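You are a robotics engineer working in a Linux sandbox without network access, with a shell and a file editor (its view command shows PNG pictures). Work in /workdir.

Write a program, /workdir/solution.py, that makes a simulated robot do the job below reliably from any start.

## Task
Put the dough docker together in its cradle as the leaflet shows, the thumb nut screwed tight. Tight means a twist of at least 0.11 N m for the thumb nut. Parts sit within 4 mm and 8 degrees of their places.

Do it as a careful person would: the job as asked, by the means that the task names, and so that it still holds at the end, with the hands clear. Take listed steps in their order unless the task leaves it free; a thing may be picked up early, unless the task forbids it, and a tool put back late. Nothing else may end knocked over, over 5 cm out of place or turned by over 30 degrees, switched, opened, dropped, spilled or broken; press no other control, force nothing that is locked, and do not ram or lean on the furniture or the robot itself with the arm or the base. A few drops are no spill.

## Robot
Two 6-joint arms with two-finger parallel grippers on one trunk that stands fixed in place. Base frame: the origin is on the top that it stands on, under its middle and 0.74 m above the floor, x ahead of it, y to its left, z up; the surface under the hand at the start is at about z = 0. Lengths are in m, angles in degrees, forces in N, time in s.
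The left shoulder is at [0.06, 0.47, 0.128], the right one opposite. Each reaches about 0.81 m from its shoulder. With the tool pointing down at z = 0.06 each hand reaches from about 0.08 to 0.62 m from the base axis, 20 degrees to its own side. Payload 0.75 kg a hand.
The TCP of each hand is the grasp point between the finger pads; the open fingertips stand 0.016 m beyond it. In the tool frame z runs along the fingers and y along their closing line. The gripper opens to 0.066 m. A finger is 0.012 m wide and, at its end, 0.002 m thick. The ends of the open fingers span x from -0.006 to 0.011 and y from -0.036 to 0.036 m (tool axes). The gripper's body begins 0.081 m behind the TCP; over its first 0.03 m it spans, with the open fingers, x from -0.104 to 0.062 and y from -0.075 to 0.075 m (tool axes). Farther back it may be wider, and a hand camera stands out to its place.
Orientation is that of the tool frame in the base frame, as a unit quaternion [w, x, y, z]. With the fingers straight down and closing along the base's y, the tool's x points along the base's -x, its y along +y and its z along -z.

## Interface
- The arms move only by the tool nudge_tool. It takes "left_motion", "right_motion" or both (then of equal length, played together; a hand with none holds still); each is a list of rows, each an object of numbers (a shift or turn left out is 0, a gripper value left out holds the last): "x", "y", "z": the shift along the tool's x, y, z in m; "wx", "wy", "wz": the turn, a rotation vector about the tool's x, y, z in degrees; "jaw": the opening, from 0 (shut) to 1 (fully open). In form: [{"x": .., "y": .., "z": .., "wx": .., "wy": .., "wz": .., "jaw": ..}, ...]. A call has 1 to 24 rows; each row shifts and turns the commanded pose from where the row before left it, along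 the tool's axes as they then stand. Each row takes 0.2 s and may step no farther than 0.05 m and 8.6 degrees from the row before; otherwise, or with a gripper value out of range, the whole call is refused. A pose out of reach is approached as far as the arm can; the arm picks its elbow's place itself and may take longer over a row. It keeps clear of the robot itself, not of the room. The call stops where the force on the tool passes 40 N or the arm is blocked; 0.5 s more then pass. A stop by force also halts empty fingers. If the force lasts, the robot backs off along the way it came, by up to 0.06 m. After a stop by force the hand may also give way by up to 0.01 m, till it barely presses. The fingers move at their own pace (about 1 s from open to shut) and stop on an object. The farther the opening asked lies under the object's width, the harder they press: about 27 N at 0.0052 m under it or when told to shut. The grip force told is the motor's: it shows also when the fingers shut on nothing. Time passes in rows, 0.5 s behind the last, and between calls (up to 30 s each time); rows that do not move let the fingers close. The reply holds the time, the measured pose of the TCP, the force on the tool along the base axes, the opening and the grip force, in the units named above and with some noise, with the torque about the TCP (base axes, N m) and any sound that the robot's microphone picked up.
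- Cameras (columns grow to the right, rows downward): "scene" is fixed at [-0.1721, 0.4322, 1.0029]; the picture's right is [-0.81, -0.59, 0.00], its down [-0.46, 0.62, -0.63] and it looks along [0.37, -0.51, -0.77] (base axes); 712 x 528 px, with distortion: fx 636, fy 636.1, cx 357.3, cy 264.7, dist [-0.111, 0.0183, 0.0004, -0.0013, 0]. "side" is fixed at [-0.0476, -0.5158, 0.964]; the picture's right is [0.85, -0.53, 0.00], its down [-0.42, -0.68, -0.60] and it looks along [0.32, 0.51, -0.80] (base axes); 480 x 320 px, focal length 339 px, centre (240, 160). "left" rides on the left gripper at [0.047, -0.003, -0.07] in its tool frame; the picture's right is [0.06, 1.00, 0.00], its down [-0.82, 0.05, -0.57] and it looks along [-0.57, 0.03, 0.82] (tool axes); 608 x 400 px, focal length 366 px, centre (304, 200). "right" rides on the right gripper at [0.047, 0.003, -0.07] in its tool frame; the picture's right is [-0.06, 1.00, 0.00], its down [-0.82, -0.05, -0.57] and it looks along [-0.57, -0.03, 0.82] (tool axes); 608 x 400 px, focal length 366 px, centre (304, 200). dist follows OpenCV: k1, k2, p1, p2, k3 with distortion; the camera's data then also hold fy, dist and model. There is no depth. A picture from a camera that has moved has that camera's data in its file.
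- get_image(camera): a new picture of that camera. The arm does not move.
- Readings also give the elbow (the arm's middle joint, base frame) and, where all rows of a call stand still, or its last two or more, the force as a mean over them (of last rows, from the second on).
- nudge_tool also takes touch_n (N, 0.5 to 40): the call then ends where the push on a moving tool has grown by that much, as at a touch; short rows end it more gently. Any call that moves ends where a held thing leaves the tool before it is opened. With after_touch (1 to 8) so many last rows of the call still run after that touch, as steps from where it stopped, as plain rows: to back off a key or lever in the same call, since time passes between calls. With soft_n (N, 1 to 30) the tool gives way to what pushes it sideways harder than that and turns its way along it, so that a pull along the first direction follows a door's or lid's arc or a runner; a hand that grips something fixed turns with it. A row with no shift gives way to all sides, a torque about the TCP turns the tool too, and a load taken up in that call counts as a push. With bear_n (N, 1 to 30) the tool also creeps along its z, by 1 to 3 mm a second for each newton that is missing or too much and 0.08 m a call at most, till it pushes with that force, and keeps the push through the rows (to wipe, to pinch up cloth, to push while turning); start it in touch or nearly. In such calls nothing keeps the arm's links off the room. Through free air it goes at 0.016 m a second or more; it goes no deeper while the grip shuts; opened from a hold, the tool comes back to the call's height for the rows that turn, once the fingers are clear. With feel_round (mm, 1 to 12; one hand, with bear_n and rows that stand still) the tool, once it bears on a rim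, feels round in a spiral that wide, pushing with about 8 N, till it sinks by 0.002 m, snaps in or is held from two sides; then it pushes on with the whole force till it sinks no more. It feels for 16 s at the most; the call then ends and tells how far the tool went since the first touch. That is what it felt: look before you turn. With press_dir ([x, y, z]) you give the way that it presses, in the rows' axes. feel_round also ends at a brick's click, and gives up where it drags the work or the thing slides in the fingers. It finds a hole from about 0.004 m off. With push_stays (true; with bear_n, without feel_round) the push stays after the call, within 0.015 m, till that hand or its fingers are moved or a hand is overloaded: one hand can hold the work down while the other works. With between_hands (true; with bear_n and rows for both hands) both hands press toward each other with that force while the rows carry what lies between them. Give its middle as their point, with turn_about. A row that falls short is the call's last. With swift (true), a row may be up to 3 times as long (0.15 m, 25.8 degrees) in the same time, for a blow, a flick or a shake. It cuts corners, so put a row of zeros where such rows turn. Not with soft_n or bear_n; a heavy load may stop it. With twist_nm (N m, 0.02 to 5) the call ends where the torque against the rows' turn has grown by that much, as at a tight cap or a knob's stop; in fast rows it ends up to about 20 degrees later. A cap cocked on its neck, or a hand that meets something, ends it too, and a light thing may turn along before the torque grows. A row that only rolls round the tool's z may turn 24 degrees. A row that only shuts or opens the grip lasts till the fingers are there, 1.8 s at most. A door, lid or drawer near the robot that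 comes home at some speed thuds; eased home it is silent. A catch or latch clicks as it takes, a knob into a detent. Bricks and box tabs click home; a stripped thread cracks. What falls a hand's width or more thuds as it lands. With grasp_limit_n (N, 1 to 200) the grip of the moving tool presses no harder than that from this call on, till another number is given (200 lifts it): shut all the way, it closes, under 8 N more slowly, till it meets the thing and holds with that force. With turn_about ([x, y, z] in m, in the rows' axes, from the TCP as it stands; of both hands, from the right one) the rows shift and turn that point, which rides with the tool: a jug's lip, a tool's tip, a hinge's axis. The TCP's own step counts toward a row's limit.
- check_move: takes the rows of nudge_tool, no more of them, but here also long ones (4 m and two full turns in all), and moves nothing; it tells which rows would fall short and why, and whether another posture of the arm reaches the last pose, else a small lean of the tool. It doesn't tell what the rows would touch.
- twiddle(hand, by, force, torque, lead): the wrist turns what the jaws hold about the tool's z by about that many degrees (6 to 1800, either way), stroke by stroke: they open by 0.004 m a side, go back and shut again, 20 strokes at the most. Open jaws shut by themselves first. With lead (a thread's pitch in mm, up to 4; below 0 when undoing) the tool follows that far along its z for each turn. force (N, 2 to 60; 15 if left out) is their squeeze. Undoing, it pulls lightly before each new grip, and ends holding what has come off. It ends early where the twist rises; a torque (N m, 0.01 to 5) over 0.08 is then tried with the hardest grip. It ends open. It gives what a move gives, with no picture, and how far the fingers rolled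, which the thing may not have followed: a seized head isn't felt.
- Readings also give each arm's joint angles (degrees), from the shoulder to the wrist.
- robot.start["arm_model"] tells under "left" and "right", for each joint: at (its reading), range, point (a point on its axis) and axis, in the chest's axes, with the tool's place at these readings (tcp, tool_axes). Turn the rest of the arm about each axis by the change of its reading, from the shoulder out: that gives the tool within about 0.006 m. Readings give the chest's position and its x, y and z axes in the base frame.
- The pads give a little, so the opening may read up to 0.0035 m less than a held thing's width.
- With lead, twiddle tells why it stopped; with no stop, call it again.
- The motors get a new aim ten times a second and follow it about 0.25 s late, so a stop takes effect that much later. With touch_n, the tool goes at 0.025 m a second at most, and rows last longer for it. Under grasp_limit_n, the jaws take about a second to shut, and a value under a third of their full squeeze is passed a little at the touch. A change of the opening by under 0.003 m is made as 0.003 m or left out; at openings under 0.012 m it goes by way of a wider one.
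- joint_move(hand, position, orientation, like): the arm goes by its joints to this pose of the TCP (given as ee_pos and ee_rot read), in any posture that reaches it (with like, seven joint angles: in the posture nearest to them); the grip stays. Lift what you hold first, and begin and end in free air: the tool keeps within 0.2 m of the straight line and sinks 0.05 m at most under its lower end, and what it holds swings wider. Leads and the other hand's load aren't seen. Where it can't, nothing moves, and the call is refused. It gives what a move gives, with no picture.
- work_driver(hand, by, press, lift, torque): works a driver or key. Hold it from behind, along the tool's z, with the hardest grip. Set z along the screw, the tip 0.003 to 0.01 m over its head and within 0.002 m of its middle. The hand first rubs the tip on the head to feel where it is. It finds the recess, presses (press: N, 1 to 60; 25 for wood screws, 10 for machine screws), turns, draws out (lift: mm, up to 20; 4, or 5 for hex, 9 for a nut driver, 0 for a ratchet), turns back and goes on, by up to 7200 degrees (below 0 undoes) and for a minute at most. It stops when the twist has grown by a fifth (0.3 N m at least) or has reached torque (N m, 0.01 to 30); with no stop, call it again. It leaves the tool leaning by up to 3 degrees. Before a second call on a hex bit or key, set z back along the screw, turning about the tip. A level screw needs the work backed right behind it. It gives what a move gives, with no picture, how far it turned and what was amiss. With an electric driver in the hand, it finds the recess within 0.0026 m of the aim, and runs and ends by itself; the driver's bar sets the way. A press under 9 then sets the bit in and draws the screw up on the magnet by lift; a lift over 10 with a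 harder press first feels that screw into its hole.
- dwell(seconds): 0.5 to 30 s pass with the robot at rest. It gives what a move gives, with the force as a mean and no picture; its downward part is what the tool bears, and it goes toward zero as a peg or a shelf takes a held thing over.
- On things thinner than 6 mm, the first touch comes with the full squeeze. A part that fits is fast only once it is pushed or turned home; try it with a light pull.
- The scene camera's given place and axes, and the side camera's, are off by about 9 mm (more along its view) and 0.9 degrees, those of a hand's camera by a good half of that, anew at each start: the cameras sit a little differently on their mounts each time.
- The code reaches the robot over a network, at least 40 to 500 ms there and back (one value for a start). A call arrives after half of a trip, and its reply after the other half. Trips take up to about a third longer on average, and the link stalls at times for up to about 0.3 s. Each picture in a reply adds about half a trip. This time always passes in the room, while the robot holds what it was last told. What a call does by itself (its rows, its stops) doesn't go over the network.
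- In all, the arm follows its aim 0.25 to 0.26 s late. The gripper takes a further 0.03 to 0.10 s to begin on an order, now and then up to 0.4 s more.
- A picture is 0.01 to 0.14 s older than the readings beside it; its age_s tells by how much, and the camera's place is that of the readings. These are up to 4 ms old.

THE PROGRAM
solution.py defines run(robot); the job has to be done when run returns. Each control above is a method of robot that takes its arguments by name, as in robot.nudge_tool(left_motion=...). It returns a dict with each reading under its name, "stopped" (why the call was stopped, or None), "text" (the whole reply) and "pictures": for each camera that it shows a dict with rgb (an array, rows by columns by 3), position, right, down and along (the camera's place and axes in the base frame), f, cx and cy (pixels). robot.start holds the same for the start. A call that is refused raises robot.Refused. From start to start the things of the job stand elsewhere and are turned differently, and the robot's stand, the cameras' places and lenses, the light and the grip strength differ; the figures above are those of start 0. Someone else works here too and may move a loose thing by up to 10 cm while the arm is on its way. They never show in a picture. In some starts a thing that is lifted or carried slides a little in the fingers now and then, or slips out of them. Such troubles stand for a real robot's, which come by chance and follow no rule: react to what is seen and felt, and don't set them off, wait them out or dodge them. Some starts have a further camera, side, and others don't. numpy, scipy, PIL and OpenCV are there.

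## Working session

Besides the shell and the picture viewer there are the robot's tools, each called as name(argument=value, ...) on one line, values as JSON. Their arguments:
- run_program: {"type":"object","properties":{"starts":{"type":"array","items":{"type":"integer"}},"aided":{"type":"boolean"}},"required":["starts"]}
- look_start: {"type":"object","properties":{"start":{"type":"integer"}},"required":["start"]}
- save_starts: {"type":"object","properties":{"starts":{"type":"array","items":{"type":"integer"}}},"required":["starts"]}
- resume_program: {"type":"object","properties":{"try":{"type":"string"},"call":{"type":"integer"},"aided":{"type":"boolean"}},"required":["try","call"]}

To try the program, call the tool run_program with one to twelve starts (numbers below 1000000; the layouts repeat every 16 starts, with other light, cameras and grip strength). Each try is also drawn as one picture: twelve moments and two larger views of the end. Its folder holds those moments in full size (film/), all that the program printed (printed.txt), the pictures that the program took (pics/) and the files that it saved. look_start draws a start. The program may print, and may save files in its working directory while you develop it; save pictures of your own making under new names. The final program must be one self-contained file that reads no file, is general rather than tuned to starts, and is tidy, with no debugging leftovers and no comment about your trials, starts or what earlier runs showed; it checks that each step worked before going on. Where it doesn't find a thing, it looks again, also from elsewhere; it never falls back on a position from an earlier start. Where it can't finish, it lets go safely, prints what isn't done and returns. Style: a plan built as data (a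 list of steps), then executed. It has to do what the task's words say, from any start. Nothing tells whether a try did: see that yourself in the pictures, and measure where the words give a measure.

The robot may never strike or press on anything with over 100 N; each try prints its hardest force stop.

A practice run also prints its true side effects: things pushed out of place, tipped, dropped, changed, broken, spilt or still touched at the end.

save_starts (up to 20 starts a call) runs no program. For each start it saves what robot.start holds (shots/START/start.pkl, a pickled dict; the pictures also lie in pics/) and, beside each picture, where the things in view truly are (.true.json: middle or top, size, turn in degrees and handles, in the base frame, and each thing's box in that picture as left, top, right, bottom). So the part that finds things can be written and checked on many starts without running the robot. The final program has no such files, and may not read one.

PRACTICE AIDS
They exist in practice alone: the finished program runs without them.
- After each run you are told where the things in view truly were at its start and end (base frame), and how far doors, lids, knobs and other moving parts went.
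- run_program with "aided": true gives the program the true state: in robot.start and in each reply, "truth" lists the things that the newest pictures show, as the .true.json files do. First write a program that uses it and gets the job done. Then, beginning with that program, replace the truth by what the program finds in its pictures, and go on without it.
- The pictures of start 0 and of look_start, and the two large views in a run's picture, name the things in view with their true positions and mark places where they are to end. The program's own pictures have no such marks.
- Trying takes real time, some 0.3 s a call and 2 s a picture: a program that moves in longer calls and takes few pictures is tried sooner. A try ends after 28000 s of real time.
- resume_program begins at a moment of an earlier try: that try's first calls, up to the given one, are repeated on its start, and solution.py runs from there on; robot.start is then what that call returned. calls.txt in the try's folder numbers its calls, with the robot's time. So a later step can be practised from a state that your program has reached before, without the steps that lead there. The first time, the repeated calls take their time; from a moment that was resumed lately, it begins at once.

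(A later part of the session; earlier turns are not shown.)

```bash
cd /workdir && ls && wc -l src/* && cat src/a_head.py
```

```text
__pycache__
arm.py
cal.pkl
cal_keep.pkl
data.py
det.pkl
dev.py
exp.py
kin.py
lib.py
mont.py
mounts.pkl
obs.pkl
off.py
pics
runs
shots
solution.py
src
start0
t1.py
t10.py
t11.py
t12.py
t13.py
t14.py
t15.py
t16.py
t17.py
t18.py
t19.py
t2.py
t20.py
t21.py
t22.py
t23.py
t24.py
t25.py
t26.py
t27.py
t3.py
t4.py
t5.py
t6.py
t7.py
t8.py
t9.py
v
vis.py
  144 src/a_head.py
  335 src/b_vision.py
  180 src/c_arm.py
  261 src/d_scene.py
  202 src/e_plan.py
 1122 total
"""Assemble the dough docker: thread the parts on its axle in the leaflet's order, then screw the nut tight.

The arms calibrate themselves on the loose parts, look closely before every grasp, and
measure the held part and the axle's tip in the same pictures before every threading.
"""
import copy
import heapq
import itertools
from dataclasses import dataclass, field

import cv2
import numpy as np
from scipy import ndimage
from scipy.spatial.transform import Rotation

# Parts, as (radius, half height): their bodies, and their edges as they show in pictures.
SHAPES = {'bush': (0.012, 0.005), 'spacer': (0.010, 0.005), 'wheel': (0.028, 0.005), 'nut': (0.014, 0.0085)}
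RIMS = {'bush': (0.0121, 0.005), 'spacer': (0.0102, 0.005), 'nut': (0.0133, 0.0081)}
HUB, MOUTH, BORE = 0.018, 0.0054, 0.0042
STACK = ['bush'] + ['wheel', 'spacer'] * 5 + ['wheel', 'bush']

# The work: heights over the table, and places along the frame from the axle toward the handle.
BOARD_TOP, COLLAR_TOP, HANDLE_HEIGHT, TIP_HEIGHT = 0.014, 0.033, 0.096, 0.176
BOARD_MIDDLE, LEAFLET_FOOT = 0.069, 0.270
BOARD_HALF = np.array([0.145, 0.280])
AXLE_RADIUS, THREAD_LENGTH, THREAD_PITCH = 0.004, 0.012, 0.00125

# The robot.
SHOULDER = np.array([0.06, 0.47, 0.128])
UPPER_ARM, ELBOW_BEND, FOREARM, HAND = 0.30585, np.arctan2(0.05955, 0.3), 0.3, 0.1998
CAMERA_PLACE = np.array([0.0473, -0.0029, -0.0707])
CAMERA_AXES = np.array([[0.0597, 0.9982, 0], [-0.8164, 0.0487, -0.5755], [-0.5744, 0.0344, 0.8179]]).T
JOINT_LOW = np.radians([-150, -98, 24, -100, 12, -165])
JOINT_HIGH = np.radians([150, 66, 172, 100, 122, 165])
FRICTION = np.radians([0.26, 0.48, 0.48, 0.1, 0.12, 0.25])
OPENING, FINGERTIP, PAD_X = 0.066, 0.016, 0.0036
# How far the readings may be off: the joints' zeros, the shoulder's place, the camera's turn.
ERROR_SPREAD = np.r_[np.radians([1, 0.5, 0.5, 2.5, 2, 2]), 0.005, 0.004, 0.003, np.radians([0.35] * 3)]

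# Distances at which the hand stops to look, lifts to, and waits over the tip.
STANDOFF, NEAR, LIFT, HOVER = 0.045, 0.018, 0.03, 0.004
# Where the right hand first looks from (x, y, yaw, lean); the left one mirrors it.
SURVEY = [(0.3, -0.08, 50, 15), (0.3, -0.15, -20, 0), (0.22, -0.05, -60, 0), (0.15, -0.12, 25, -10),
          (0.2, -0.3, 50, -10), (0.3, -0.25, 70, -10), (0.4, -0.25, 115, 0)]
SURVEY_HEIGHT = 0.245

X, Y, UP = np.eye(3)
FLANGE = np.column_stack([-UP, Y, X])
DOWN = np.diag([-1.0, 1.0, -1.0])


class Trouble(Exception):
    """A step did not work."""


# ---------------------------------------------------------------- geometry

def norm(v):
    return np.linalg.norm(v, axis=-1)


def unit(v):
    return v / np.maximum(norm(v), 1e-12)[..., None]


def rot(vector):
    return Rotation.from_rotvec(vector).as_matrix()


def rotvec(matrix):
    return Rotation.from_matrix(matrix).as_rotvec()


def turn(axis, angle):
    """Rotations about axis 0, 1 or 2, one for each angle."""
    angle = np.asarray(angle, float)
    i, j = (axis + 1) % 3, (axis + 2) % 3
    matrix = np.zeros(angle.shape + (3, 3))
    matrix[..., axis, axis] = 1
    matrix[..., i, i] = matrix[..., j, j] = np.cos(angle)
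    matrix[..., j, i], matrix[..., i, j] = np.sin(angle), -np.sin(angle)
    return matrix


def pointing(yaw, lean=0.0):
    """Tool axes with the fingers down, leaning toward the heading yaw (degrees)."""
    return turn(2, np.radians(yaw)) @ turn(1, -np.radians(lean)) @ DOWN


def upright(normal):
    """Some axes whose z is the normal."""
    first = X if abs(normal[0]) < 0.9 else Y
    first = unit(first - normal * (first @ normal))
    return np.column_stack([first, np.cross(normal, first), normal])


def degrees_between(a, b):
    return np.degrees(np.arccos(np.clip((a * b).sum(-1), -1, 1)))


def spokes(count, phase=0.0):
    angle = np.arange(count) * 2 * np.pi / count + phase
    return np.column_stack([np.cos(angle), np.sin(angle), np.zeros(count)])


def links(q):
    """Elbow, wrist and TCP (from the shoulder) and the tool's axes at these joint angles."""
    waist = turn(2, q[..., 0])
    elbow = (waist @ turn(1, q[..., 1] + ELBOW_BEND))[..., 2] * UPPER_ARM
    forearm = waist @ turn(1, q[..., 1] + q[..., 2] - np.pi / 2)
    wrist = elbow + forearm[..., 0] * FOREARM
    axes = forearm @ turn(0, q[..., 3]) @ turn(1, q[..., 4]) @ turn(0, q[..., 5]) @ FLANGE
    return elbow, wrist, wrist + axes[..., 2] * HAND, axes


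def joint_angles(tcp, axes):
    """The inverse of links. Out of reach, the elbow comes out straight."""
    wrist = tcp - axes[..., 2] * HAND
    far = norm(wrist)
    waist = np.arctan2(wrist[..., 1], wrist[..., 0])
    raised = np.arccos(np.clip((UPPER_ARM ** 2 + far ** 2 - FOREARM ** 2) / (2 * UPPER_ARM * far), -1, 1))
    shoulder = np.arctan2(norm(wrist[..., :2]), wrist[..., 2]) - raised - ELBOW_BEND
    elbow = np.arccos(np.clip((far ** 2 - UPPER_ARM ** 2 - FOREARM ** 2) / (2 * UPPER_ARM * FOREARM), -1, 1))
    elbow = elbow + ELBOW_BEND
    rest = np.swapaxes(turn(2, waist) @ turn(1, shoulder + elbow - np.pi / 2), -1, -2) @ axes @ FLANGE.T
    return np.stack([waist, shoulder, elbow, np.arctan2(rest[..., 1, 0], -rest[..., 2, 0]),
                     np.arccos(np.clip(rest[..., 0, 0], -1, 1)), np.arctan2(rest[..., 0, 1], rest[..., 0, 2])], -1)


def sag(q):
    """How far gravity pulls each joint past its command."""
    elbow, wrist, tcp, _ = links(q)
    upper, fore, hand = np.array([elbow, wrist - elbow, tcp - wrist]) @ turn(2, q[0])[:, 0]
    return np.radians([0, 2.9 * upper + 1.9 * fore + 0.5 * hand, 2.1 * fore + 1.5 * hand, 0, 2 * hand, 0])



def sweep(start, end):
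    """About how far the hand's parts travel between two sets of joint angles."""
    return norm((end - start) * [0.5, 0.55, 0.45, 0.22, 0.22, 0.13])


def joint_line(start, end, step):
    return np.linspace(start, end, int(sweep(start, end) / step) + 2)[1:]
```

```bash
cd /workdir && cat src/b_vision.py
```

```text
# ---------------------------------------------------------------- pictures

class View:
    """A picture and the camera that took it."""

    def __init__(self, picture):
        self.soft = cv2.GaussianBlur(np.asarray(picture['rgb'], np.float32), (0, 0), 0.7)
        self.free = np.ones(self.soft.shape[:2], bool)
        self.eye = np.array(picture['position'], float)
        self.axes = rot(rotvec(np.column_stack([picture['right'], picture['down'], picture['along']])))
        self.lens = np.array([[picture['f'], 0, picture['cx'] - 0.5],
                              [0, picture.get('fy', picture['f']), picture['cy'] - 0.5], [0, 0, 1]])
        self.distortion = np.array(picture.get('dist', np.zeros(5)), float)
        self.cast = np.zeros(2)
        self.arm = self.q = self.grip = None

    def project(self, points):
        local = (points - self.eye) @ self.axes
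        depth = np.maximum(local[..., 2], 1e-3)
        x, y = local[..., 0] / depth, local[..., 1] / depth
        if self.distortion.any():
            k1, k2, p1, p2, k3 = self.distortion
            r = np.minimum(x * x + y * y, 1.5)
            gain = 1 + r * (k1 + r * (k2 + r * k3))
            x, y = x * gain + 2 * p1 * x * y + p2 * (r + 2 * x * x), y * gain + p1 * (r + 2 * y * y) + 2 * p2 * x * y
        return np.stack([x * self.lens[0, 0], y * self.lens[1, 1]], -1) + self.lens[:2, 2]

    def rays(self, pixels):
        pixels = np.asarray(pixels, float)
        flat = cv2.undistortPoints(pixels.reshape(-1, 1, 2), self.lens, self.distortion).reshape(pixels.shape)
        return unit(np.concatenate([flat, np.ones(pixels.shape[:-1] + (1,))], -1) @ self.axes.T)

    def on_plane(self, pixels, height):
        rays = self.rays(pixels)
        return self.eye + rays * (height - self.eye[2]) / np.minimum(rays[..., 2:], -1e-3)

    def scale(self, point):
        """Pixels per metre at a point."""
        return self.lens[0, 0] / max((point - self.eye) @ self.axes[:, 2], 1e-3)

    def sees(self, pixels):
        height, width = self.free.shape
        u, v = np.round(pixels[..., 0]).astype(int), np.round(pixels[..., 1]).astype(int)
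        inside = (u > 1) & (u < width - 2) & (v > 1) & (v < height - 2)
        return inside & self.free[v.clip(0, height - 1), u.clip(0, width - 1)]

    def hide(self, points):
        """Leave out what the hull of these points covers."""
        points = points[(points - self.eye) @ self.axes[:, 2] > 0.008]
        if len(points) > 2:
            hull = cv2.convexHull(np.round(self.project(points)).astype(np.int32))
            cover = cv2.fillConvexPoly(np.zeros(self.free.shape, np.uint8), hull, 1)
            self.free = self.free & (cv2.polylines(cover, [hull], True, 1, 5) == 0)

    def sample(self, pixels):
        grid = pixels.reshape(pixels.shape[0], -1, 2).astype(np.float32)
        colours = cv2.remap(self.soft, grid, None, cv2.INTER_LINEAR, borderMode=cv2.BORDER_REPLICATE)
        return colours.reshape(pixels.shape[:-1] + (3,))

    def tones(self, colours):
        """Log ratios of red and of blue to green, less the camera's cast, and the green itself."""
        logs = np.log(colours + 6)
        return logs[..., 0] - logs[..., 1] - self.cast[0], logs[..., 2] - logs[..., 1] - self.cast[1], colours[..., 1]

    def wood(self, colours):
        red, blue, green = self.tones(colours)
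        return (red > 0.12) & (red < 0.55) & (blue < -0.15) & (blue > -0.8) & (green > 30)

    def wood_cast(self):
        """How far the board's wood is off its true tone, if enough of it shows."""
        colours = self.soft[::5, ::5]
        wood = self.wood(colours) & self.free[::5, ::5]
        if wood.mean() < 0.05:
            return None
        red, blue, _ = np.median(self.tones(colours[wood]), 1)
        return np.clip(self.cast + [red - 0.28, blue + 0.35], -0.08, 0.08)

    def masks(self, kind, colours):
        """Where colours could be those of a kind of part, from the loosest reading to the strictest."""
        red, blue, green = self.tones(colours)
        usual = np.median(self.soft[::5, ::5, 1][self.free[::5, ::5]])
        if kind == 'spacer':
            return [(blue - red > step) & (blue > 0.12) & (green > 15) for step in (0.3, 0.48)]
        if kind == 'bush':
            glare = (colours[..., 0] > 240) & (red < 0.12) & (blue < 0.0)
            yellow = [(-blue - 1.3 * red > step) & (red > -0.05) & (green > 20) for step in (0.12, 0.2, 0.3)]
            return [mask | glare for mask in yellow] + [yellow[1]]
        if kind == 'wheel':
            cream = (red > -0.1) & (red < 0.16) & (blue > -0.32) & (blue < 0.1)
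            return [cream & (green > min(step * usual, 235)) for step in (0.8, 1.15, 1.4, 1.7)]
        grey = (abs(red) < 0.18) & (abs(blue) < 0.25)
        return [grey & (green < step * usual) | (green < 0.35 * usual) for step in (0.95, 0.7, 0.45)]

    def across(self, points, tangents):
        """The pixels of outline points, and the outline's normals there."""
        pixels = self.project(points)
        return pixels, unit(self.project(points + unit(tangents) * 2e-4) - pixels)[:, ::-1] * [-1, 1]

    def edges(self, points, tangents, reach):
        """Search across each outline point for an edge: its pixel, normal, offset, contrast, visibility."""
        pixels, normals = self.across(points, tangents)
        along = normals[:, ::-1] * [1, -1]
        steps = np.arange(-np.ceil(2 * reach) - 3, np.ceil(2 * reach) + 4) * 0.5
        line = pixels[:, None] + normals[:, None] * steps[None, :, None]
        profile = sum(self.sample(line + along[:, None] * k) for k in (-1, 0, 1)) / 3
        slope = norm(profile[:, 2:] - profile[:, :-2])
        contrast = (slope / (profile[:, 1:-1].mean(2) + 30))[:, 1:-1]
        contrast *= (slope[:, 1:-1] >= slope[:, 2:]) & (slope[:, 1:-1] >= slope[:, :-2])
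        steps = steps[2:-2]
        best = (np.minimum(contrast, 0.25 + 0.1 * contrast) * np.exp(-0.5 * (steps / reach) ** 2)).argmax(1)
        rows = np.arange(len(pixels))
        before, peak, after = (slope[rows, best + k] for k in range(3))
        offsets = steps[best] + 0.25 * np.clip((before - after) / np.minimum(before - 2 * peak + after, -1e-6), -1, 1)
        seen = self.sees(pixels)
        return pixels, normals, offsets, contrast[rows, best] * seen, seen


@dataclass(eq=False)
class Part:
    """A thing's pose and how well its outline matched the pictures."""
    kind: str
    centre: np.ndarray
    axes: np.ndarray
    quality: float = 0.0
    shown: float = 0.0

    @property
    def normal(self):
        return self.axes[:, 2]

    @property
    def flat(self):
        return abs(self.normal[2]) > np.cos(np.radians(6))

    def moved(self, place, axes):
        """The same part, carried from the given frame into the base frame."""
        return Part(self.kind, place + axes @ self.centre, axes @ self.axes, self.quality, self.shown)

    def seen_from(self, place, axes):
        return self.moved(-place @ axes, axes.T)

    def facing(self, way):
        """The same pose, with the normal on the side of a direction."""
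        return Part(self.kind, self.centre, self.axes @ DOWN, self.quality, self.shown) if self.normal @ way < 0 else self


def ring(radius, height, count, phase=0.0):
    out = spokes(count, phase)
    return out * radius + UP * height, np.cross(UP, out)


def stretch(start, end, count):
    start, end = np.array(start), np.array(end)
    return np.linspace(start, end, count), np.tile(end - start, (count, 1))


def flanks(radius, low, high, count, eye):
    """The two silhouette lines of an upright cylinder."""
    angles = np.arctan2(eye[1], eye[0]) + np.arccos(min(radius / norm(eye[:2]), 1)) * np.array([1, -1])
    return [stretch(*[[radius * np.cos(a), radius * np.sin(a), z] for z in (low, high)], count) for a in angles]


def outline(kind, eye, detail=False):
    """Points, tangents and weights of the edges that show from the eye, in the thing's own axes."""
    pieces = []

    def add(*edges, weight=1.0, keep=slice(None)):
        pieces.extend((points[keep], ways[keep], np.full(len(points[keep]), weight)) for points, ways in edges)

    def facing(edge):
        return (unit(eye - edge[0]) * unit(edge[0] * [1, 1, 0])).sum(1)

    side = np.sign(eye[2])
    if kind == 'fingers':
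        for y in (-1, 1):
            add(stretch([0.0071, y * 0.0331, 0.0159], [0.0001, y * 0.0330, 0.0156], 8),
                stretch([0.0093, y * 0.0333, 0.0140], [0.0166, y * 0.0317, -0.0060], 12),
                stretch([-0.0021, y * 0.0332, 0.0135], [-0.0160, y * 0.0371, -0.0245], 16))
    elif kind == 'board':
        for out, along in ((X, Y), (-X, Y), (Y, X), (-Y, X)):
            middle, half = out[:2] * (BOARD_HALF - 0.0013), along[:2] * (BOARD_HALF - 0.01)
            depth = -BOARD_TOP * ((eye[:2] - middle) @ out[:2] > 0)
            add(stretch([*(middle - half), depth], [*(middle + half), depth], 24))
    elif kind == 'tip':
        shoulder, foot = ring(AXLE_RADIUS, -0.0012, 24), ring(AXLE_RADIUS, -THREAD_LENGTH, 24)
        add(ring(0.0029, 0, 16), *flanks(AXLE_RADIUS, -0.011, -0.002, 8, eye))
        add(shoulder, keep=facing(shoulder) < 0.05)
        add(foot, weight=0.5, keep=facing(foot) > 0.1)
    elif kind == 'wheel':
        out = spokes(12)
        across, sight = unit(np.cross(out, eye - out * 0.027)), unit(eye - out * 0.027)
        add(*[(out * (0.0195 + 0.0075 * share) + way * (0.0036 - 0.0019 * share), out * 0.0075 - way * 0.0019)
              for way in (across, -across) for share in (0.35, 0.85)])
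        aslant = (out * sight).sum(1, keepdims=True)
        add((out * 0.027 + unit(out - sight * aslant) * 0.001 + unit(out * aslant - sight) * aslant * 0.0007, across))
        add(ring(HUB - 0.0002, side * 0.0048, 12, np.pi / 12), weight=0.5)
    else:
        radius, half = SHAPES[kind]
        rim, level = RIMS[kind]
        foot = ring(rim, -side * level, 36)
        add(ring(rim, side * level, 36))
        add(foot, weight=1.0 if kind == 'nut' else 0.5, keep=facing(foot) > 0.2)
        if norm(eye[:2]) > 0.4 * abs(eye[2]):
            add(*flanks(radius, -0.6 * half, 0.6 * half, 4, eye))
    if detail and kind in STACK and abs(eye[2]) > 0.3 * norm(eye):
        add(ring(MOUTH, side * 0.005, 24))
    return [np.concatenate(column) for column in zip(*pieces)]


def fit(views, guess, spread=(1, 1, 0.008), steady=0.04, reaches=(4, 3, 2, 1.5, 1, 1)):
    """Draw a pose onto the edges in the views; spread (m) and steady (rad) tie it to the guess."""
    centre, axes = guess.centre, guess.axes
    for reach in reaches:
        rows = [np.diag([100.0, 100, 100, 2, 2, 2]), np.eye(3, 6) / np.array(spread)[:, None],
                np.hstack([np.zeros((2, 3)), axes[:, :2].T]) / steady]
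        targets = [np.zeros(6), (guess.centre - centre) / spread, np.cross(axes[:, 2], guess.normal) @ axes[:, :2] / steady]
        matched = shown = total = 0.0
        for view in views:
            scale = view.scale(centre)
            points, tangents, weights = outline(guess.kind, (view.eye - centre) @ axes, reach <= 2 and scale > 1500)
            points = points @ axes.T
            span = reach * np.clip(scale / 2500, 1, 2)
            pixels, normals, offsets, contrast, seen = view.edges(centre + points, tangents @ axes.T, span)
            shifts = view.project(centre + points[:, None] + np.eye(3) * 1e-4) - pixels[:, None]
            slopes = (shifts * normals[:, None]).sum(2) * 1e4
            trust = weights * np.sqrt(np.clip(contrast / 0.1, 0, 1) / (1 + (2 * offsets / span) ** 2))
            rows.append(np.hstack([slopes, np.cross(points, slopes)]) * trust[:, None])
            targets.append(offsets * trust)
            matched += weights @ (np.clip(contrast / 0.06, 0, 1) * np.exp(-0.5 * (offsets / (0.8 * span)) ** 2))
            shown, total = shown + weights @ seen, total + weights.sum()
        step = np.linalg.lstsq(np.vstack(rows), np.concatenate(targets), rcond=None)[0]
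        centre, axes = centre + step[:3], rot(step[3:]) @ axes
    return Part(guess.kind, centre, axes, matched / max(shown, 0.6 * total), shown / total)


def scan(views, guesses, shifts, count):
    """The few shifted guesses, well apart, under whose outlines the pictures have most contrast."""
    scores = np.zeros((len(guesses), len(shifts)))
    for guess, score in zip(guesses, scores):
        for view in views:
            points, tangents, weights = outline(guess.kind, (view.eye - guess.centre) @ guess.axes, True)
            points = guess.centre + points @ guess.axes.T
            across = view.across(points, tangents @ guess.axes.T)[1] * 1.5
            pixels = view.project(points + shifts[:, None])
            inner, outer = view.sample(pixels - across), view.sample(pixels + across)
            contrast = norm(outer - inner) / ((outer + inner).mean(2) / 2 + 30)
            score += (np.sqrt(np.minimum(contrast, 0.6)) * view.sees(pixels)) @ weights / weights.sum()
    for _ in range(count):
        which, best = np.unravel_index(scores.argmax(), scores.shape)
        scores[which, norm(shifts - shifts[best]) < 0.0025] = 0
        yield Part(guesses[which].kind, guesses[which].centre + shifts[best], guesses[which].axes)


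def lattice(*ranges):
    """All combinations of some rows of values."""
    return np.stack(np.meshgrid(*ranges, indexing='ij'), -1).reshape(-1, len(ranges))


def colours_at(view, part, points):
    pixels = view.project(part.centre + points @ part.axes.T)
    return view.sample(pixels)[view.sees(pixels)]


def has_its_colour(view, part):
    """Whether the face and the wall that show are coloured like a part of this kind."""
    radius, half = SHAPES[part.kind]
    sight, out = unit((view.eye - part.centre) @ part.axes), spokes(24)
    face = colours_at(view, part, out * 0.0078 + UP * np.sign(sight[2]) * half)
    wall = colours_at(view, part, out[out @ unit(sight * [1, 1, 0]) > 0.2] * min(radius, HUB))
    main = face if abs(sight[2]) > 0.4 else wall
    telling = view.masks(part.kind, np.vstack([face, wall]))[{'spacer': 0, 'wheel': 1}.get(part.kind, -1)]
    return len(main) > 5 and view.masks(part.kind, main)[0].mean() > 0.6 and telling.mean() > 0.08


def top_of(view, part):
    """Which way a nut's closed top faces, the longer the surer: its other face has a dark hole."""
    sight = unit(view.eye - part.centre) @ part.normal
    middle, around = (colours_at(view, part, np.vstack([ring(radius, np.sign(sight) * SHAPES['nut'][1], 12)[0] for radius in radii]))
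                      for radii in ((0.001, 0.002, 0.003), (0.007, 0.008, 0.009)))
    if min(len(middle), len(around)) < 30:
        return np.zeros(3)
    plain = np.clip((np.median(middle) + 1) / (np.median(around) + 1) - 0.8, -0.2, 0.2)
    return part.normal * plain * sight ** 3 * view.scale(part.centre)


def blobs(view, kind):
    """Pixels at the middles of patches that have a part's colour and size."""
    radius, found = SHAPES[kind][0], []
    for mask in view.masks(kind, view.soft)[::-1]:
        labels, _ = ndimage.label(mask & view.free)
        for index, box in enumerate(ndimage.find_objects(labels), 1):
            patch = labels[box] == index
            if patch.sum() < 15:
                continue
            corner = np.array([box[1].start, box[0].start])
            hull = cv2.convexHull(np.argwhere(patch)[:, ::-1] + corner)
            moments = cv2.moments(hull)
            if moments['m00'] < 8:
                continue
            pixel = np.array([moments['m10'], moments['m01']]) / moments['m00']
            middle, rays = view.rays(pixel), view.rays(hull[:, 0])
            place = view.on_plane(pixel, 0.018)
            rim = (rays / (rays @ middle)[:, None]) @ upright(middle)[:, :2] * norm(place - view.eye) / radius
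            wide, narrow = cv2.minEnclosingCircle(rim.astype(np.float32))[1], min(cv2.minAreaRect(rim.astype(np.float32))[1])
            if not (0.65 < wide < 1.45 and narrow > 0.55):
                continue
            if kind == 'wheel':
                depth = ndimage.distance_transform_edt(np.pad(ndimage.binary_fill_holes(patch), 1))
                pixel = np.argwhere(depth > 0.85 * depth.max()).mean(0)[::-1] - 1 + corner
            if all(norm(pixel - other) > 0.25 * radius * view.scale(place) for other in found):
                found.append(pixel)
    return found


def locate(views, kind, pixel, floor, leans):
    """The pose of a part that shows at a pixel of the first view: lying flat, or else at one of the leans."""
    radius, half = SHAPES[kind]
    shifts = lattice(*[np.linspace(-0.005, 0.005, 11)] * 2, [0])

    def guesses(lean, headings):
        height, face = floor + radius * np.sin(lean) + half * np.cos(lean), half * (kind == 'wheel')
        centre = views[0].on_plane(pixel, height + face) - UP * face
        return [Part(kind, centre, upright(UP * np.cos(lean) + heading * np.sin(lean)) @ turn(2, np.radians(spin)))
                for heading in headings for spin in (range(0, 30, 5) if kind == 'wheel' else [0])]

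    def best_of(starts, count, steady):
        return max((fit(views, start, steady=steady) for start in scan(views, starts, shifts, count)), key=lambda part: part.quality)

    best = best_of(guesses(0.0, [X]), 3, 0.04)
    if leans and best.quality < 0.8:
        leaning = best_of([guess for lean in leans for guess in guesses(np.radians(lean), spokes(12))], 10, 0.3)
        leaning = fit(views, leaning, steady=1.0)
        if leaning.quality > max(best.quality + 0.06, 0.7):
            return leaning
    return best
```

```bash
cd /workdir && cat src/c_arm.py
```

```text
# ---------------------------------------------------------------- the arms

def finger_corners(width, side):
    """Points whose hull holds one finger, in the tool frame."""
    points = [(0, 0.07, 0.065)]
    for depth in (0, 0.02, 0.04, 0.06):
        half = 0.005 + 0.366 * depth
        points += [(half, 0, depth), (-half, 0.09 * depth, depth), (0.004, 0.003 + 0.25 * depth, depth)]
    return np.array([[PAD_X + x, side * (width / 2 + y), FINGERTIP - depth] for x, y, depth in points])


class Arm:
    """One arm: its readings, what is known of their errors, and its moves."""

    def __init__(self, robot, side):
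        self.robot, self.side = robot, side
        self.mirror = np.array([1, 1 if side == 'left' else -1, 1])
        self.shoulder = SHOULDER * self.mirror
        self.camera_place = CAMERA_PLACE * self.mirror
        self.camera_axes = rot(rotvec(CAMERA_AXES * self.mirror[:, None] * self.mirror[[1, 0, 2]]))
        self.error, self.camera_shift, self.cast = np.zeros(12), np.zeros(3), np.zeros(2)
        self.bias, self.reading_offsets = np.zeros(6), [np.zeros(3)]
        self.home = self.solve(np.array([0.27, 0.47, 0.27]) * self.mirror, pointing(0))
        self.held = None
        self.note(robot.start)
        self.lose_aim()

    def note(self, reply):
        w, x, y, z = reply[f'{self.side}_ee_rot']
        self.read_place = np.array(reply[f'{self.side}_ee_pos'])
        self.q = joint_angles(self.read_place - np.median(self.reading_offsets, 0) - self.shoulder,
                              Rotation.from_quat([x, y, z, w]).as_matrix())
        self.width = reply[f'{self.side}_grip_width']
        self.force = np.array(reply[f'{self.side}_wrist_force'])
        self.torque = np.array(reply[f'{self.side}_wrist_torque'])

    def lose_aim(self):
        """After a stop the commanded pose is only roughly known."""
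        self.aim, self.aim_known = links(self.q - sag(self.q))[2:], False

    def pose(self, q=None):
        """Where the TCP truly is, and the tool's axes."""
        _, _, tcp, axes = links((self.q if q is None else q) + self.error[:6])
        return tcp + self.shoulder + self.error[6:9], axes

    def solve(self, tcp, axes):
        return joint_angles(tcp - self.shoulder - self.error[6:9], axes) - self.error[:6]

    @staticmethod
    def allows(q):
        return ((q > JOINT_LOW) & (q < JOINT_HIGH)).all(-1)

    def stretch_to(self, tcp, axes):
        """Joint angles for a pose; the tool leans outward as far as it must to get there."""
        for _ in range(40):
            q = self.solve(tcp, axes)
            if q[2] > JOINT_LOW[2] + 0.1 and q[4] < JOINT_HIGH[4] - 0.02:
                break
            axes = rot(0.025 * unit(np.cross(axes[:, 2], tcp - self.shoulder))) @ axes
        return q

    def heading(self, point):
        return np.degrees(np.arctan2(point[1] - self.shoulder[1], point[0] - self.shoulder[0]))

    # Moves

    def jump(self, q):
        """Go by the joints through free air; this also fixes the commanded pose."""
        _, _, tcp, axes = links(q - sag(q))
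        x, y, z, w = Rotation.from_matrix(axes).as_quat().tolist()
        reply = self.robot.joint_move(hand=self.side, position=(tcp + self.shoulder).tolist(), orientation=[w, x, y, z])
        self.aim, self.aim_known = (tcp, axes), True
        self.accept(reply)

    def accept(self, reply):
        self.note(reply)
        if reply['stopped']:
            self.lose_aim()
            raise Trouble(f"the {self.side} arm stopped: {reply['stopped']}")

    def play(self, rows, **options):
        for first in range(0, len(rows), 24):
            self.accept(self.robot.nudge_tool(**{f'{self.side}_motion': rows[first:first + 24]}, **options))

    def rows_to(self, q):
        (start, axes), self.aim = self.aim, links(q)[2:]
        shift, twist = self.aim[0] - start, rotvec(axes.T @ self.aim[1])
        count = int(max(norm(shift) / 0.049, norm(twist) / np.radians(8.5))) + 1
        steps = [np.r_[shift @ axes @ rot(twist * i / count), np.degrees(twist)] / count for i in range(count)]
        return [dict(zip(('x', 'y', 'z', 'wx', 'wy', 'wz'), step.tolist())) for step in steps]

    def follow(self, path, still=0, learn=False):
        """Drive through joint angles, making up for the joints' sag and friction."""
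        rows, last = [], self.q
        for q in path:
            way = np.clip((q - last) / np.radians(0.1), -1, 1)
            way, last = way * (abs(way) > 0.6), q
            rows += self.rows_to(q - sag(q) - self.bias + FRICTION * way)
        self.play(rows + [{'x': 0.0}] * still)
        if learn:
            self.bias = np.clip(self.bias + 0.4 * (self.q - last) * (way != 0), -0.012, 0.012)
        if norm(self.pose()[0] - self.pose(last)[0]) > 0.015:
            raise Trouble(f'the {self.side} arm is held up')

    def travel(self, corners):
        """Go from corner to corner in joint space, pausing at each so as not to cut it."""
        path = []
        for start, end in zip([self.q, *corners], corners):
            path += [*joint_line(start, end, 0.028), end]
        self.follow(path, still=1)

    def line(self, tcp, axes, step=0.012, **options):
        """Move straight; gives how far off the TCP has come to rest."""
        start, start_axes = self.pose()
        twist = rotvec(start_axes.T @ axes)
        count = int(max(norm(tcp - start) / step, norm(twist) / 0.1)) + 1
        shares = np.arange(1, count + 1)[:, None] / count
        self.follow(self.solve(start + shares * (tcp - start), start_axes @ rot(shares * twist)), **options)
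        return self.pose()[0] - tcp

    def settle(self, tcp, axes, across=0.001, along=0.0015):
        """Repeat a small move in free air until the TCP rests close enough."""
        for _ in range(12):
            miss = (self.pose()[0] - tcp) @ axes
            if norm(miss[:2]) < across and abs(miss[2]) < along:
                return
            self.line(tcp, axes, learn=True)
            across, along = across * 1.05, along * 1.05

    def jaws(self, width, **options):
        self.play([{'jaw': float(np.clip(width / OPENING, 0, 1))}], **options)

    # The hand camera

    def mount(self):
        """The camera's true place and axes in the tool frame."""
        twist, pivot = rot(self.error[9:]), np.array([PAD_X, 0, FINGERTIP])
        return pivot + twist @ (self.camera_place + self.camera_shift - pivot), twist @ self.camera_axes

    def camera(self, q):
        (tcp, axes), (place, lens) = self.pose(q), self.mount()
        return tcp + axes @ place, axes @ lens

    def look(self):
        view = View(self.robot.get_image(camera=self.side)['pictures'][self.side])
        axes = view.axes @ self.camera_axes.T
        tcp = view.eye - axes @ self.camera_place
        self.reading_offsets.append(self.read_place - tcp)
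        view.arm, view.q, view.grip = self, joint_angles(tcp - self.shoulder, axes), self.width
        return self.register(view)

    def register(self, view):
        """Bring a view up to date with the calibration, and leave the fingers out of it."""
        view.eye, view.axes = self.mount()
        view.free, view.cast = np.ones_like(view.free), self.cast
        for side in (-1, 1):
            view.hide(finger_corners(view.grip, side))
        view.eye, view.axes = self.camera(view.q)
        return view

    def in_tool_frame(self, view):
        view = copy.copy(view)
        view.eye, view.axes = self.mount()
        return view

    def calibrate_camera(self, views):
        """Find the camera's place from the open fingers, which alone stay dark in all views, and its cast."""
        still = self.in_tool_frame(views[0])
        shade = np.percentile([view.soft.max(2) for view in views], 80, axis=0).clip(35, 100)
        still.soft, still.free = np.dstack([shade.astype(np.float32)] * 3), np.ones_like(still.free)
        guesses = [Part('fingers', shift, np.eye(3)) for shift in lattice(*[(-0.007, 0, 0.007)] * 3)]
        fingers = max((fit([still], guess, (1, 1, 1), 0.003, (10, 6, 4, 2, 1, 1)) for guess in guesses),
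                      key=lambda part: part.quality)
        if fingers.quality < 0.6:
            raise Trouble(f'the {self.side} camera does not show the fingers')
        pivot = np.array([PAD_X, 0, FINGERTIP])
        self.camera_shift = self.camera_shift - (fingers.centre + fingers.axes @ pivot - pivot)
        casts = [cast for cast in (self.register(view).wood_cast() for view in views) if cast is not None]
        self.cast = np.median(casts, 0) if casts else self.cast
        return fingers.quality
```

```bash
cd /workdir && cat src/d_scene.py
```

```text
# ---------------------------------------------------------------- the scene

@dataclass(eq=False)
class Solid:
    """A box (three half sizes) or a cylinder (radius and half height)."""
    centre: np.ndarray
    axes: np.ndarray
    half: tuple

    def gap(self, points):
        local = abs((points - self.centre) @ self.axes)
        if len(self.half) == 2:
            local = np.stack([norm(local[..., :2]), local[..., 2]], -1)
        beyond = local - self.half
        return norm(np.maximum(beyond, 0)) + np.minimum(beyond.max(-1), 0)

    def corners(self):
        if len(self.half) == 2:
            local = np.vstack([ring(self.half[0], end * self.half[1], 12)[0] for end in (-1, 1)])
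        else:
            local = lattice(*[(-1, 1)] * 3) * self.half
        return self.centre + local @ self.axes.T


def rod(start, end, radius):
    return Solid((start + end) / 2, upright(unit(end - start)), (radius, norm(end - start) / 2))


@dataclass(eq=False)
class Mark:
    """A thing at rest and the sightings of it: arm, joint angles and its place in the camera's frame."""
    part: Part
    sightings: list = field(default_factory=list)
    clearest: float = 0.0
    top: np.ndarray = field(default_factory=lambda: 1e-3 * UP)
    doubts: int = 0
    anchor: np.ndarray = None

    def add(self, view, part):
        self.sightings.append((view.arm, view.q, (part.centre - view.eye) @ view.axes))
        clarity = view.scale(part.centre) * (part.quality * part.shown) ** 3
        if clarity > self.clearest:
            self.clearest, self.part = clarity, Part(part.kind, self.part.centre, part.axes, part.quality, part.shown)
        if part.kind == 'nut':
            self.top = self.top + top_of(view, part)
        self.part, self.doubts = self.part.facing(self.top), 0


class Scene:
    """The work, the loose parts and, from the sightings of both, the arms' calibration."""

    def __init__(self, arms):
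        self.arms = arms
        self.marks, self.loose, self.stack = [], [], []
        self.board = self.foot = self.tip = None

    # Geometry

    def floor(self, points, margin=0.005):
        if self.board is None:
            return np.full(np.shape(points)[:-1], BOARD_TOP)
        local = (points - self.board.centre) @ self.board.axes
        return BOARD_TOP * (abs(local[..., :2]) < BOARD_HALF + margin).all(-1)

    def on_axle(self, height):
        return self.foot + (self.tip - self.foot) * height / TIP_HEIGHT

    @property
    def stack_top(self):
        return COLLAR_TOP + sum(2 * SHAPES[kind][1] for kind in self.stack)

    def frame(self):
        """The docker as it stands, with its cradle."""
        axes, heights = self.board.axes, COLLAR_TOP + np.cumsum([0] + [2 * SHAPES[kind][1] for kind in self.stack])

        def at(along, height):
            return self.foot + axes @ [along, 0, height]

        return [Solid(at(0.0225, 0.024), axes, (0.041, 0.019, 0.010)), Solid(at(0.148, 0.06), axes, (0.015, 0.0215, 0.047)),
                rod(at(0.047, 0.02), at(0.047, 0.1), 0.005), rod(at(0.047, HANDLE_HEIGHT), at(0.08, HANDLE_HEIGHT), 0.005),
                rod(at(0.08, HANDLE_HEIGHT), at(0.2, HANDLE_HEIGHT), 0.014), rod(self.on_axle(0.02), self.tip, AXLE_RADIUS)
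                ] + [rod(self.on_axle(low), self.on_axle(high), SHAPES[kind][0])
                     for kind, low, high in zip(self.stack, heights, heights[1:])]

    def obstacles(self, ignore=None):
        """All that stands over the table and the board."""
        foot, lean = self.foot + self.board.axes[:, 0] * LEAFLET_FOOT, self.board.axes @ turn(1, np.radians(30))
        return self.frame() + [Solid(foot + lean @ [0.05, 0, 0.15], lean, (0.05, 0.45, 0.2)), rod(0 * UP, 0.5 * UP, 0.05)] + [
            Solid(mark.part.centre, mark.part.axes, SHAPES[mark.part.kind]) for mark in self.loose if mark is not ignore]

    def ground(self):
        return [Solid(self.board.centre - UP * BOARD_TOP, self.board.axes, (*(BOARD_HALF + 0.001), BOARD_TOP)),
                Solid(-UP, np.eye(3), (2, 2, 1))]

    def rest(self, kind, place):
        """The floor under a part about here, and the leans that it may have apart from lying flat."""
        floor, reach = float(self.floor(place)), SHAPES[kind][0] + 0.015
        if self.board is None:
            return floor, ()
        at_edge = self.floor(place, reach) != self.floor(place, -reach / 2)
        propped = at_edge or any(0.008 < solid.gap(place) < reach for solid in self.obstacles())
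        return floor, ((15, 30) if kind == 'wheel' else (25, 50, 90)) if propped else () if kind == 'wheel' else (90,)

    def may_hold_parts(self, point):
        reachable = any(norm(point - arm.shoulder) < 0.72 for arm in self.arms) and norm(point[:2]) > 0.07 and point[0] > -0.05
        return reachable and (self.foot is None or (point - self.foot) @ self.board.axes[:, 0] < LEAFLET_FOOT)

    # Calibration

    def expected(self, mark):
        """What is known of a mark's place apart from its sightings: a point and its spread."""
        part, spread = mark.part, np.array([1.0, 1.0, 0.0005])
        if part.kind == 'tip':
            height = TIP_HEIGHT
        elif part.flat and self.board is not None:
            height = self.floor(part.centre) + SHAPES[part.kind][1]
        else:
            height, spread[2] = 0.017, 0.008
        if mark.anchor is None:
            return np.r_[part.centre[:2], height], spread
        return np.r_[mark.anchor[:2], height], np.minimum(spread, [0.001, 0.001, 1])

    def adjust(self, rounds=2):
        """Find the arms' errors and the marks' places that agree best with all sightings."""
        owner = np.repeat(np.arange(len(self.marks)), [len(mark.sightings) for mark in self.marks])
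        if not len(owner):
            return
        seers, q, local = map(np.array, zip(*[sighting for mark in self.marks for sighting in mark.sightings]))
        expected, spread = map(np.array, zip(*map(self.expected, self.marks)))
        whiten = np.array([upright(unit(ray)).T / (np.array([[0.002], [0.002], [0.03]]) * norm(ray) + 0.0002) for ray in local])
        trust, faith = np.ones(len(owner)), np.ones(len(self.marks))

        def misfit(errors):
            eyes, axes = np.zeros((len(q), 3)), np.zeros((len(q), 3, 3))
            for arm, error in zip(self.arms, errors.reshape(len(self.arms), -1)):
                arm.error = error * ERROR_SPREAD
                eyes[seers == arm], axes[seers == arm] = arm.camera(q[seers == arm])
            points = (eyes + (axes @ local[..., None])[..., 0])[..., None]
            roots, firm = whiten @ axes.swapaxes(1, 2) * trust[:, None, None], faith[:, None] / spread
            weights = roots.swapaxes(1, 2) @ roots
            left, right = np.eye(3) * firm[:, None] ** 2, (expected * firm ** 2)[..., None]
            np.add.at(left, owner, weights)
            np.add.at(right, owner, weights @ points)
            places = np.linalg.solve(left, right)
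            return (roots @ (places[owner] - points))[..., 0], (places[..., 0] - expected) * firm, places[..., 0]

        def residuals(errors):
            return np.concatenate([*(block.ravel() for block in misfit(errors)[:2]), errors])

        errors = np.concatenate([arm.error / ERROR_SPREAD for arm in self.arms])
        for _ in range(rounds):
            for _ in range(3):
                sighted, known, _ = misfit(errors)
                trust, faith = [1 / np.hypot(1, norm(off) / weight / 2.5) for off, weight in ((sighted, trust), (known, faith))]
            base = residuals(errors)
            slopes = np.column_stack([residuals(errors + step) - base for step in np.eye(len(errors)) * 1e-3]) * 1e3
            errors = errors - np.linalg.lstsq(slopes, base, rcond=None)[0]
        for mark, place in zip(self.marks, misfit(errors)[2]):
            mark.part.centre = place

    def sketch(self, views):
        """Calibrate afresh on the parts, matching each view to the others by their common shift."""
        self.marks = []
        for view in views:
            found = [part for part in self.detect(view.arm.register(view)) if part.quality > 0.75]
            pairs = [(part, mark, mark.part.centre - part.centre) for part in found for mark in self.marks
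                     if mark.part.kind == part.kind and norm(mark.part.centre - part.centre) < 0.06]
            offsets = np.array([np.zeros(3)] + [pair[2] for pair in pairs])[:, :2]
            support = np.exp(-(norm(offsets[:, None] - offsets[1:]) / 0.015) ** 2).sum(1) - (norm(offsets) / 0.04) ** 2
            for part in found:
                near = [mark for seen, mark, offset in pairs if seen is part and norm(offset[:2] - offsets[support.argmax()]) < 0.018]
                self.enter(view, part, near[0] if near else None)
            self.adjust(3)

    def enter(self, view, part, mark=None):
        if mark is None:
            mark = Mark(copy.copy(part))
            self.marks.append(mark)
        mark.add(view, part)
        return mark

    # Finding things

    def detect(self, view, known=()):
        """The parts in a view: those that are expected there, and what else has their colour and outline."""
        found = []

        def consider(part):
            if part.quality > 0.65 and part.shown > 0.7 and has_its_colour(view, part) and self.may_hold_parts(part.centre):
                found.append(part)

        for part in known:
            consider(fit([view], part, (1, 1, 0.003)))
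        for kind in SHAPES:
            for pixel in blobs(view, kind):
                place = view.on_plane(pixel, 0.018)
                taken = any(part.quality > 0.75 and norm(view.project(part.centre) - pixel) < SHAPES[part.kind][0] * view.scale(place)
                            for part in found)
                if self.may_hold_parts(place) and not taken:
                    consider(locate([view], kind, pixel, *self.rest(kind, place)))
        found.sort(key=lambda part: -part.quality)
        return [part for i, part in enumerate(found) if not any(overlap(part, other) for other in found[:i])]

    def observe(self, view):
        """Take in the parts that a view shows, and forget those that it should show but does not."""
        view = copy.copy(view.arm.register(view))
        for solid in self.frame():
            view.hide(solid.corners())
        if view.arm.held:
            held = view.arm.held.moved(*view.arm.pose(view.q))
            view.hide(Solid(held.centre, held.axes, np.add(SHAPES[held.kind], 0.003)).corners())
        shown = {mark: view.sees(view.project(Solid(mark.part.centre, mark.part.axes, SHAPES[mark.part.kind]).corners())).mean()
                 for mark in self.loose}
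        seen = {}
        for part in self.detect(view, [mark.part for mark in self.loose if shown[mark] > 0.5]):
            sight = unit(part.centre - view.eye)
            same = [mark for mark in self.loose if mark.part.kind == part.kind and overlap(mark.part, part)
                    and norm(np.cross(mark.part.centre - part.centre, sight)) < 0.004]
            mark = self.enter(view, part, same[0] if same else None)
            seen[mark] = part
        for mark in set(shown) - set(seen):
            sight = view.eye - mark.part.centre
            mark.doubts += shown[mark] > 0.95 and norm(sight) < 0.3 and abs(unit(sight) @ mark.part.normal) > 0.6
            mark.doubts += 2 * any(overlap(mark.part, part) for part in seen.values() if part.quality > 0.8)
        self.loose = [mark for mark in dict.fromkeys([*self.loose, *seen]) if mark.doubts < 2]
        return seen

    def find_board(self, views):
        """Find the board by the views' vote on where wood lies, then by its edges. The frame stands across it."""
        places = lattice(np.arange(0, 0.75, 0.003), np.arange(-0.6, 0.6, 0.003), [BOARD_TOP]).reshape(250, -1, 3)
        votes = 0
        for view in views:
            pixels = view.project(places)
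            votes = votes + view.sees(pixels) * np.where(view.wood(view.sample(pixels)), 1, -1)
        labels, count = ndimage.label(ndimage.binary_opening(votes > 0, iterations=2))
        if not count:
            raise Trouble('no board was seen')
        middle, sides, angle = cv2.minAreaRect(places[labels == np.bincount(labels[labels > 0]).argmax()][:, :2].astype(np.float32))
        axes = turn(2, np.radians(angle + 90 * (sides[0] > sides[1])))
        axes = axes @ turn(2, np.pi * (axes[:2, 0] @ middle < 0))
        board = fit(views, Part('board', np.r_[middle, BOARD_TOP], axes), (1, 1, 1e-4), 1e-4, (12, 8, 5, 3, 2, 2))
        if board.quality < 0.6 * min(board.shown, 0.6):
            raise Trouble("the board's edges were not found")
        self.board = board
        self.foot = (board.centre - board.axes[:, 0] * BOARD_MIDDLE) * [1, 1, 0]
        self.tip = self.foot + UP * TIP_HEIGHT

    def find_tip(self, views):
        """Measure the axle's tip, which moves as the frame rocks in its cradle."""
        guess = Part('tip', self.tip, upright(unit(self.tip - self.foot)))
        shifts = lattice(*[np.arange(-0.014, 0.0141, 0.0005)] * 2, (-0.002, 0, 0.002))
        tip = max((fit(views, start, (1, 1, 0.001), 0.01, (2, 1.5, 1, 1)) for start in scan(views, [guess], shifts, 6)),
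                  key=lambda part: part.quality)
        if tip.quality < 0.55:
            raise Trouble("the axle's tip was not found")
        self.tip = tip.centre
        return tip


def overlap(one, other):
    return norm(one.centre - other.centre) < 0.5 * (SHAPES[one.kind][0] + SHAPES[other.kind][0])
```

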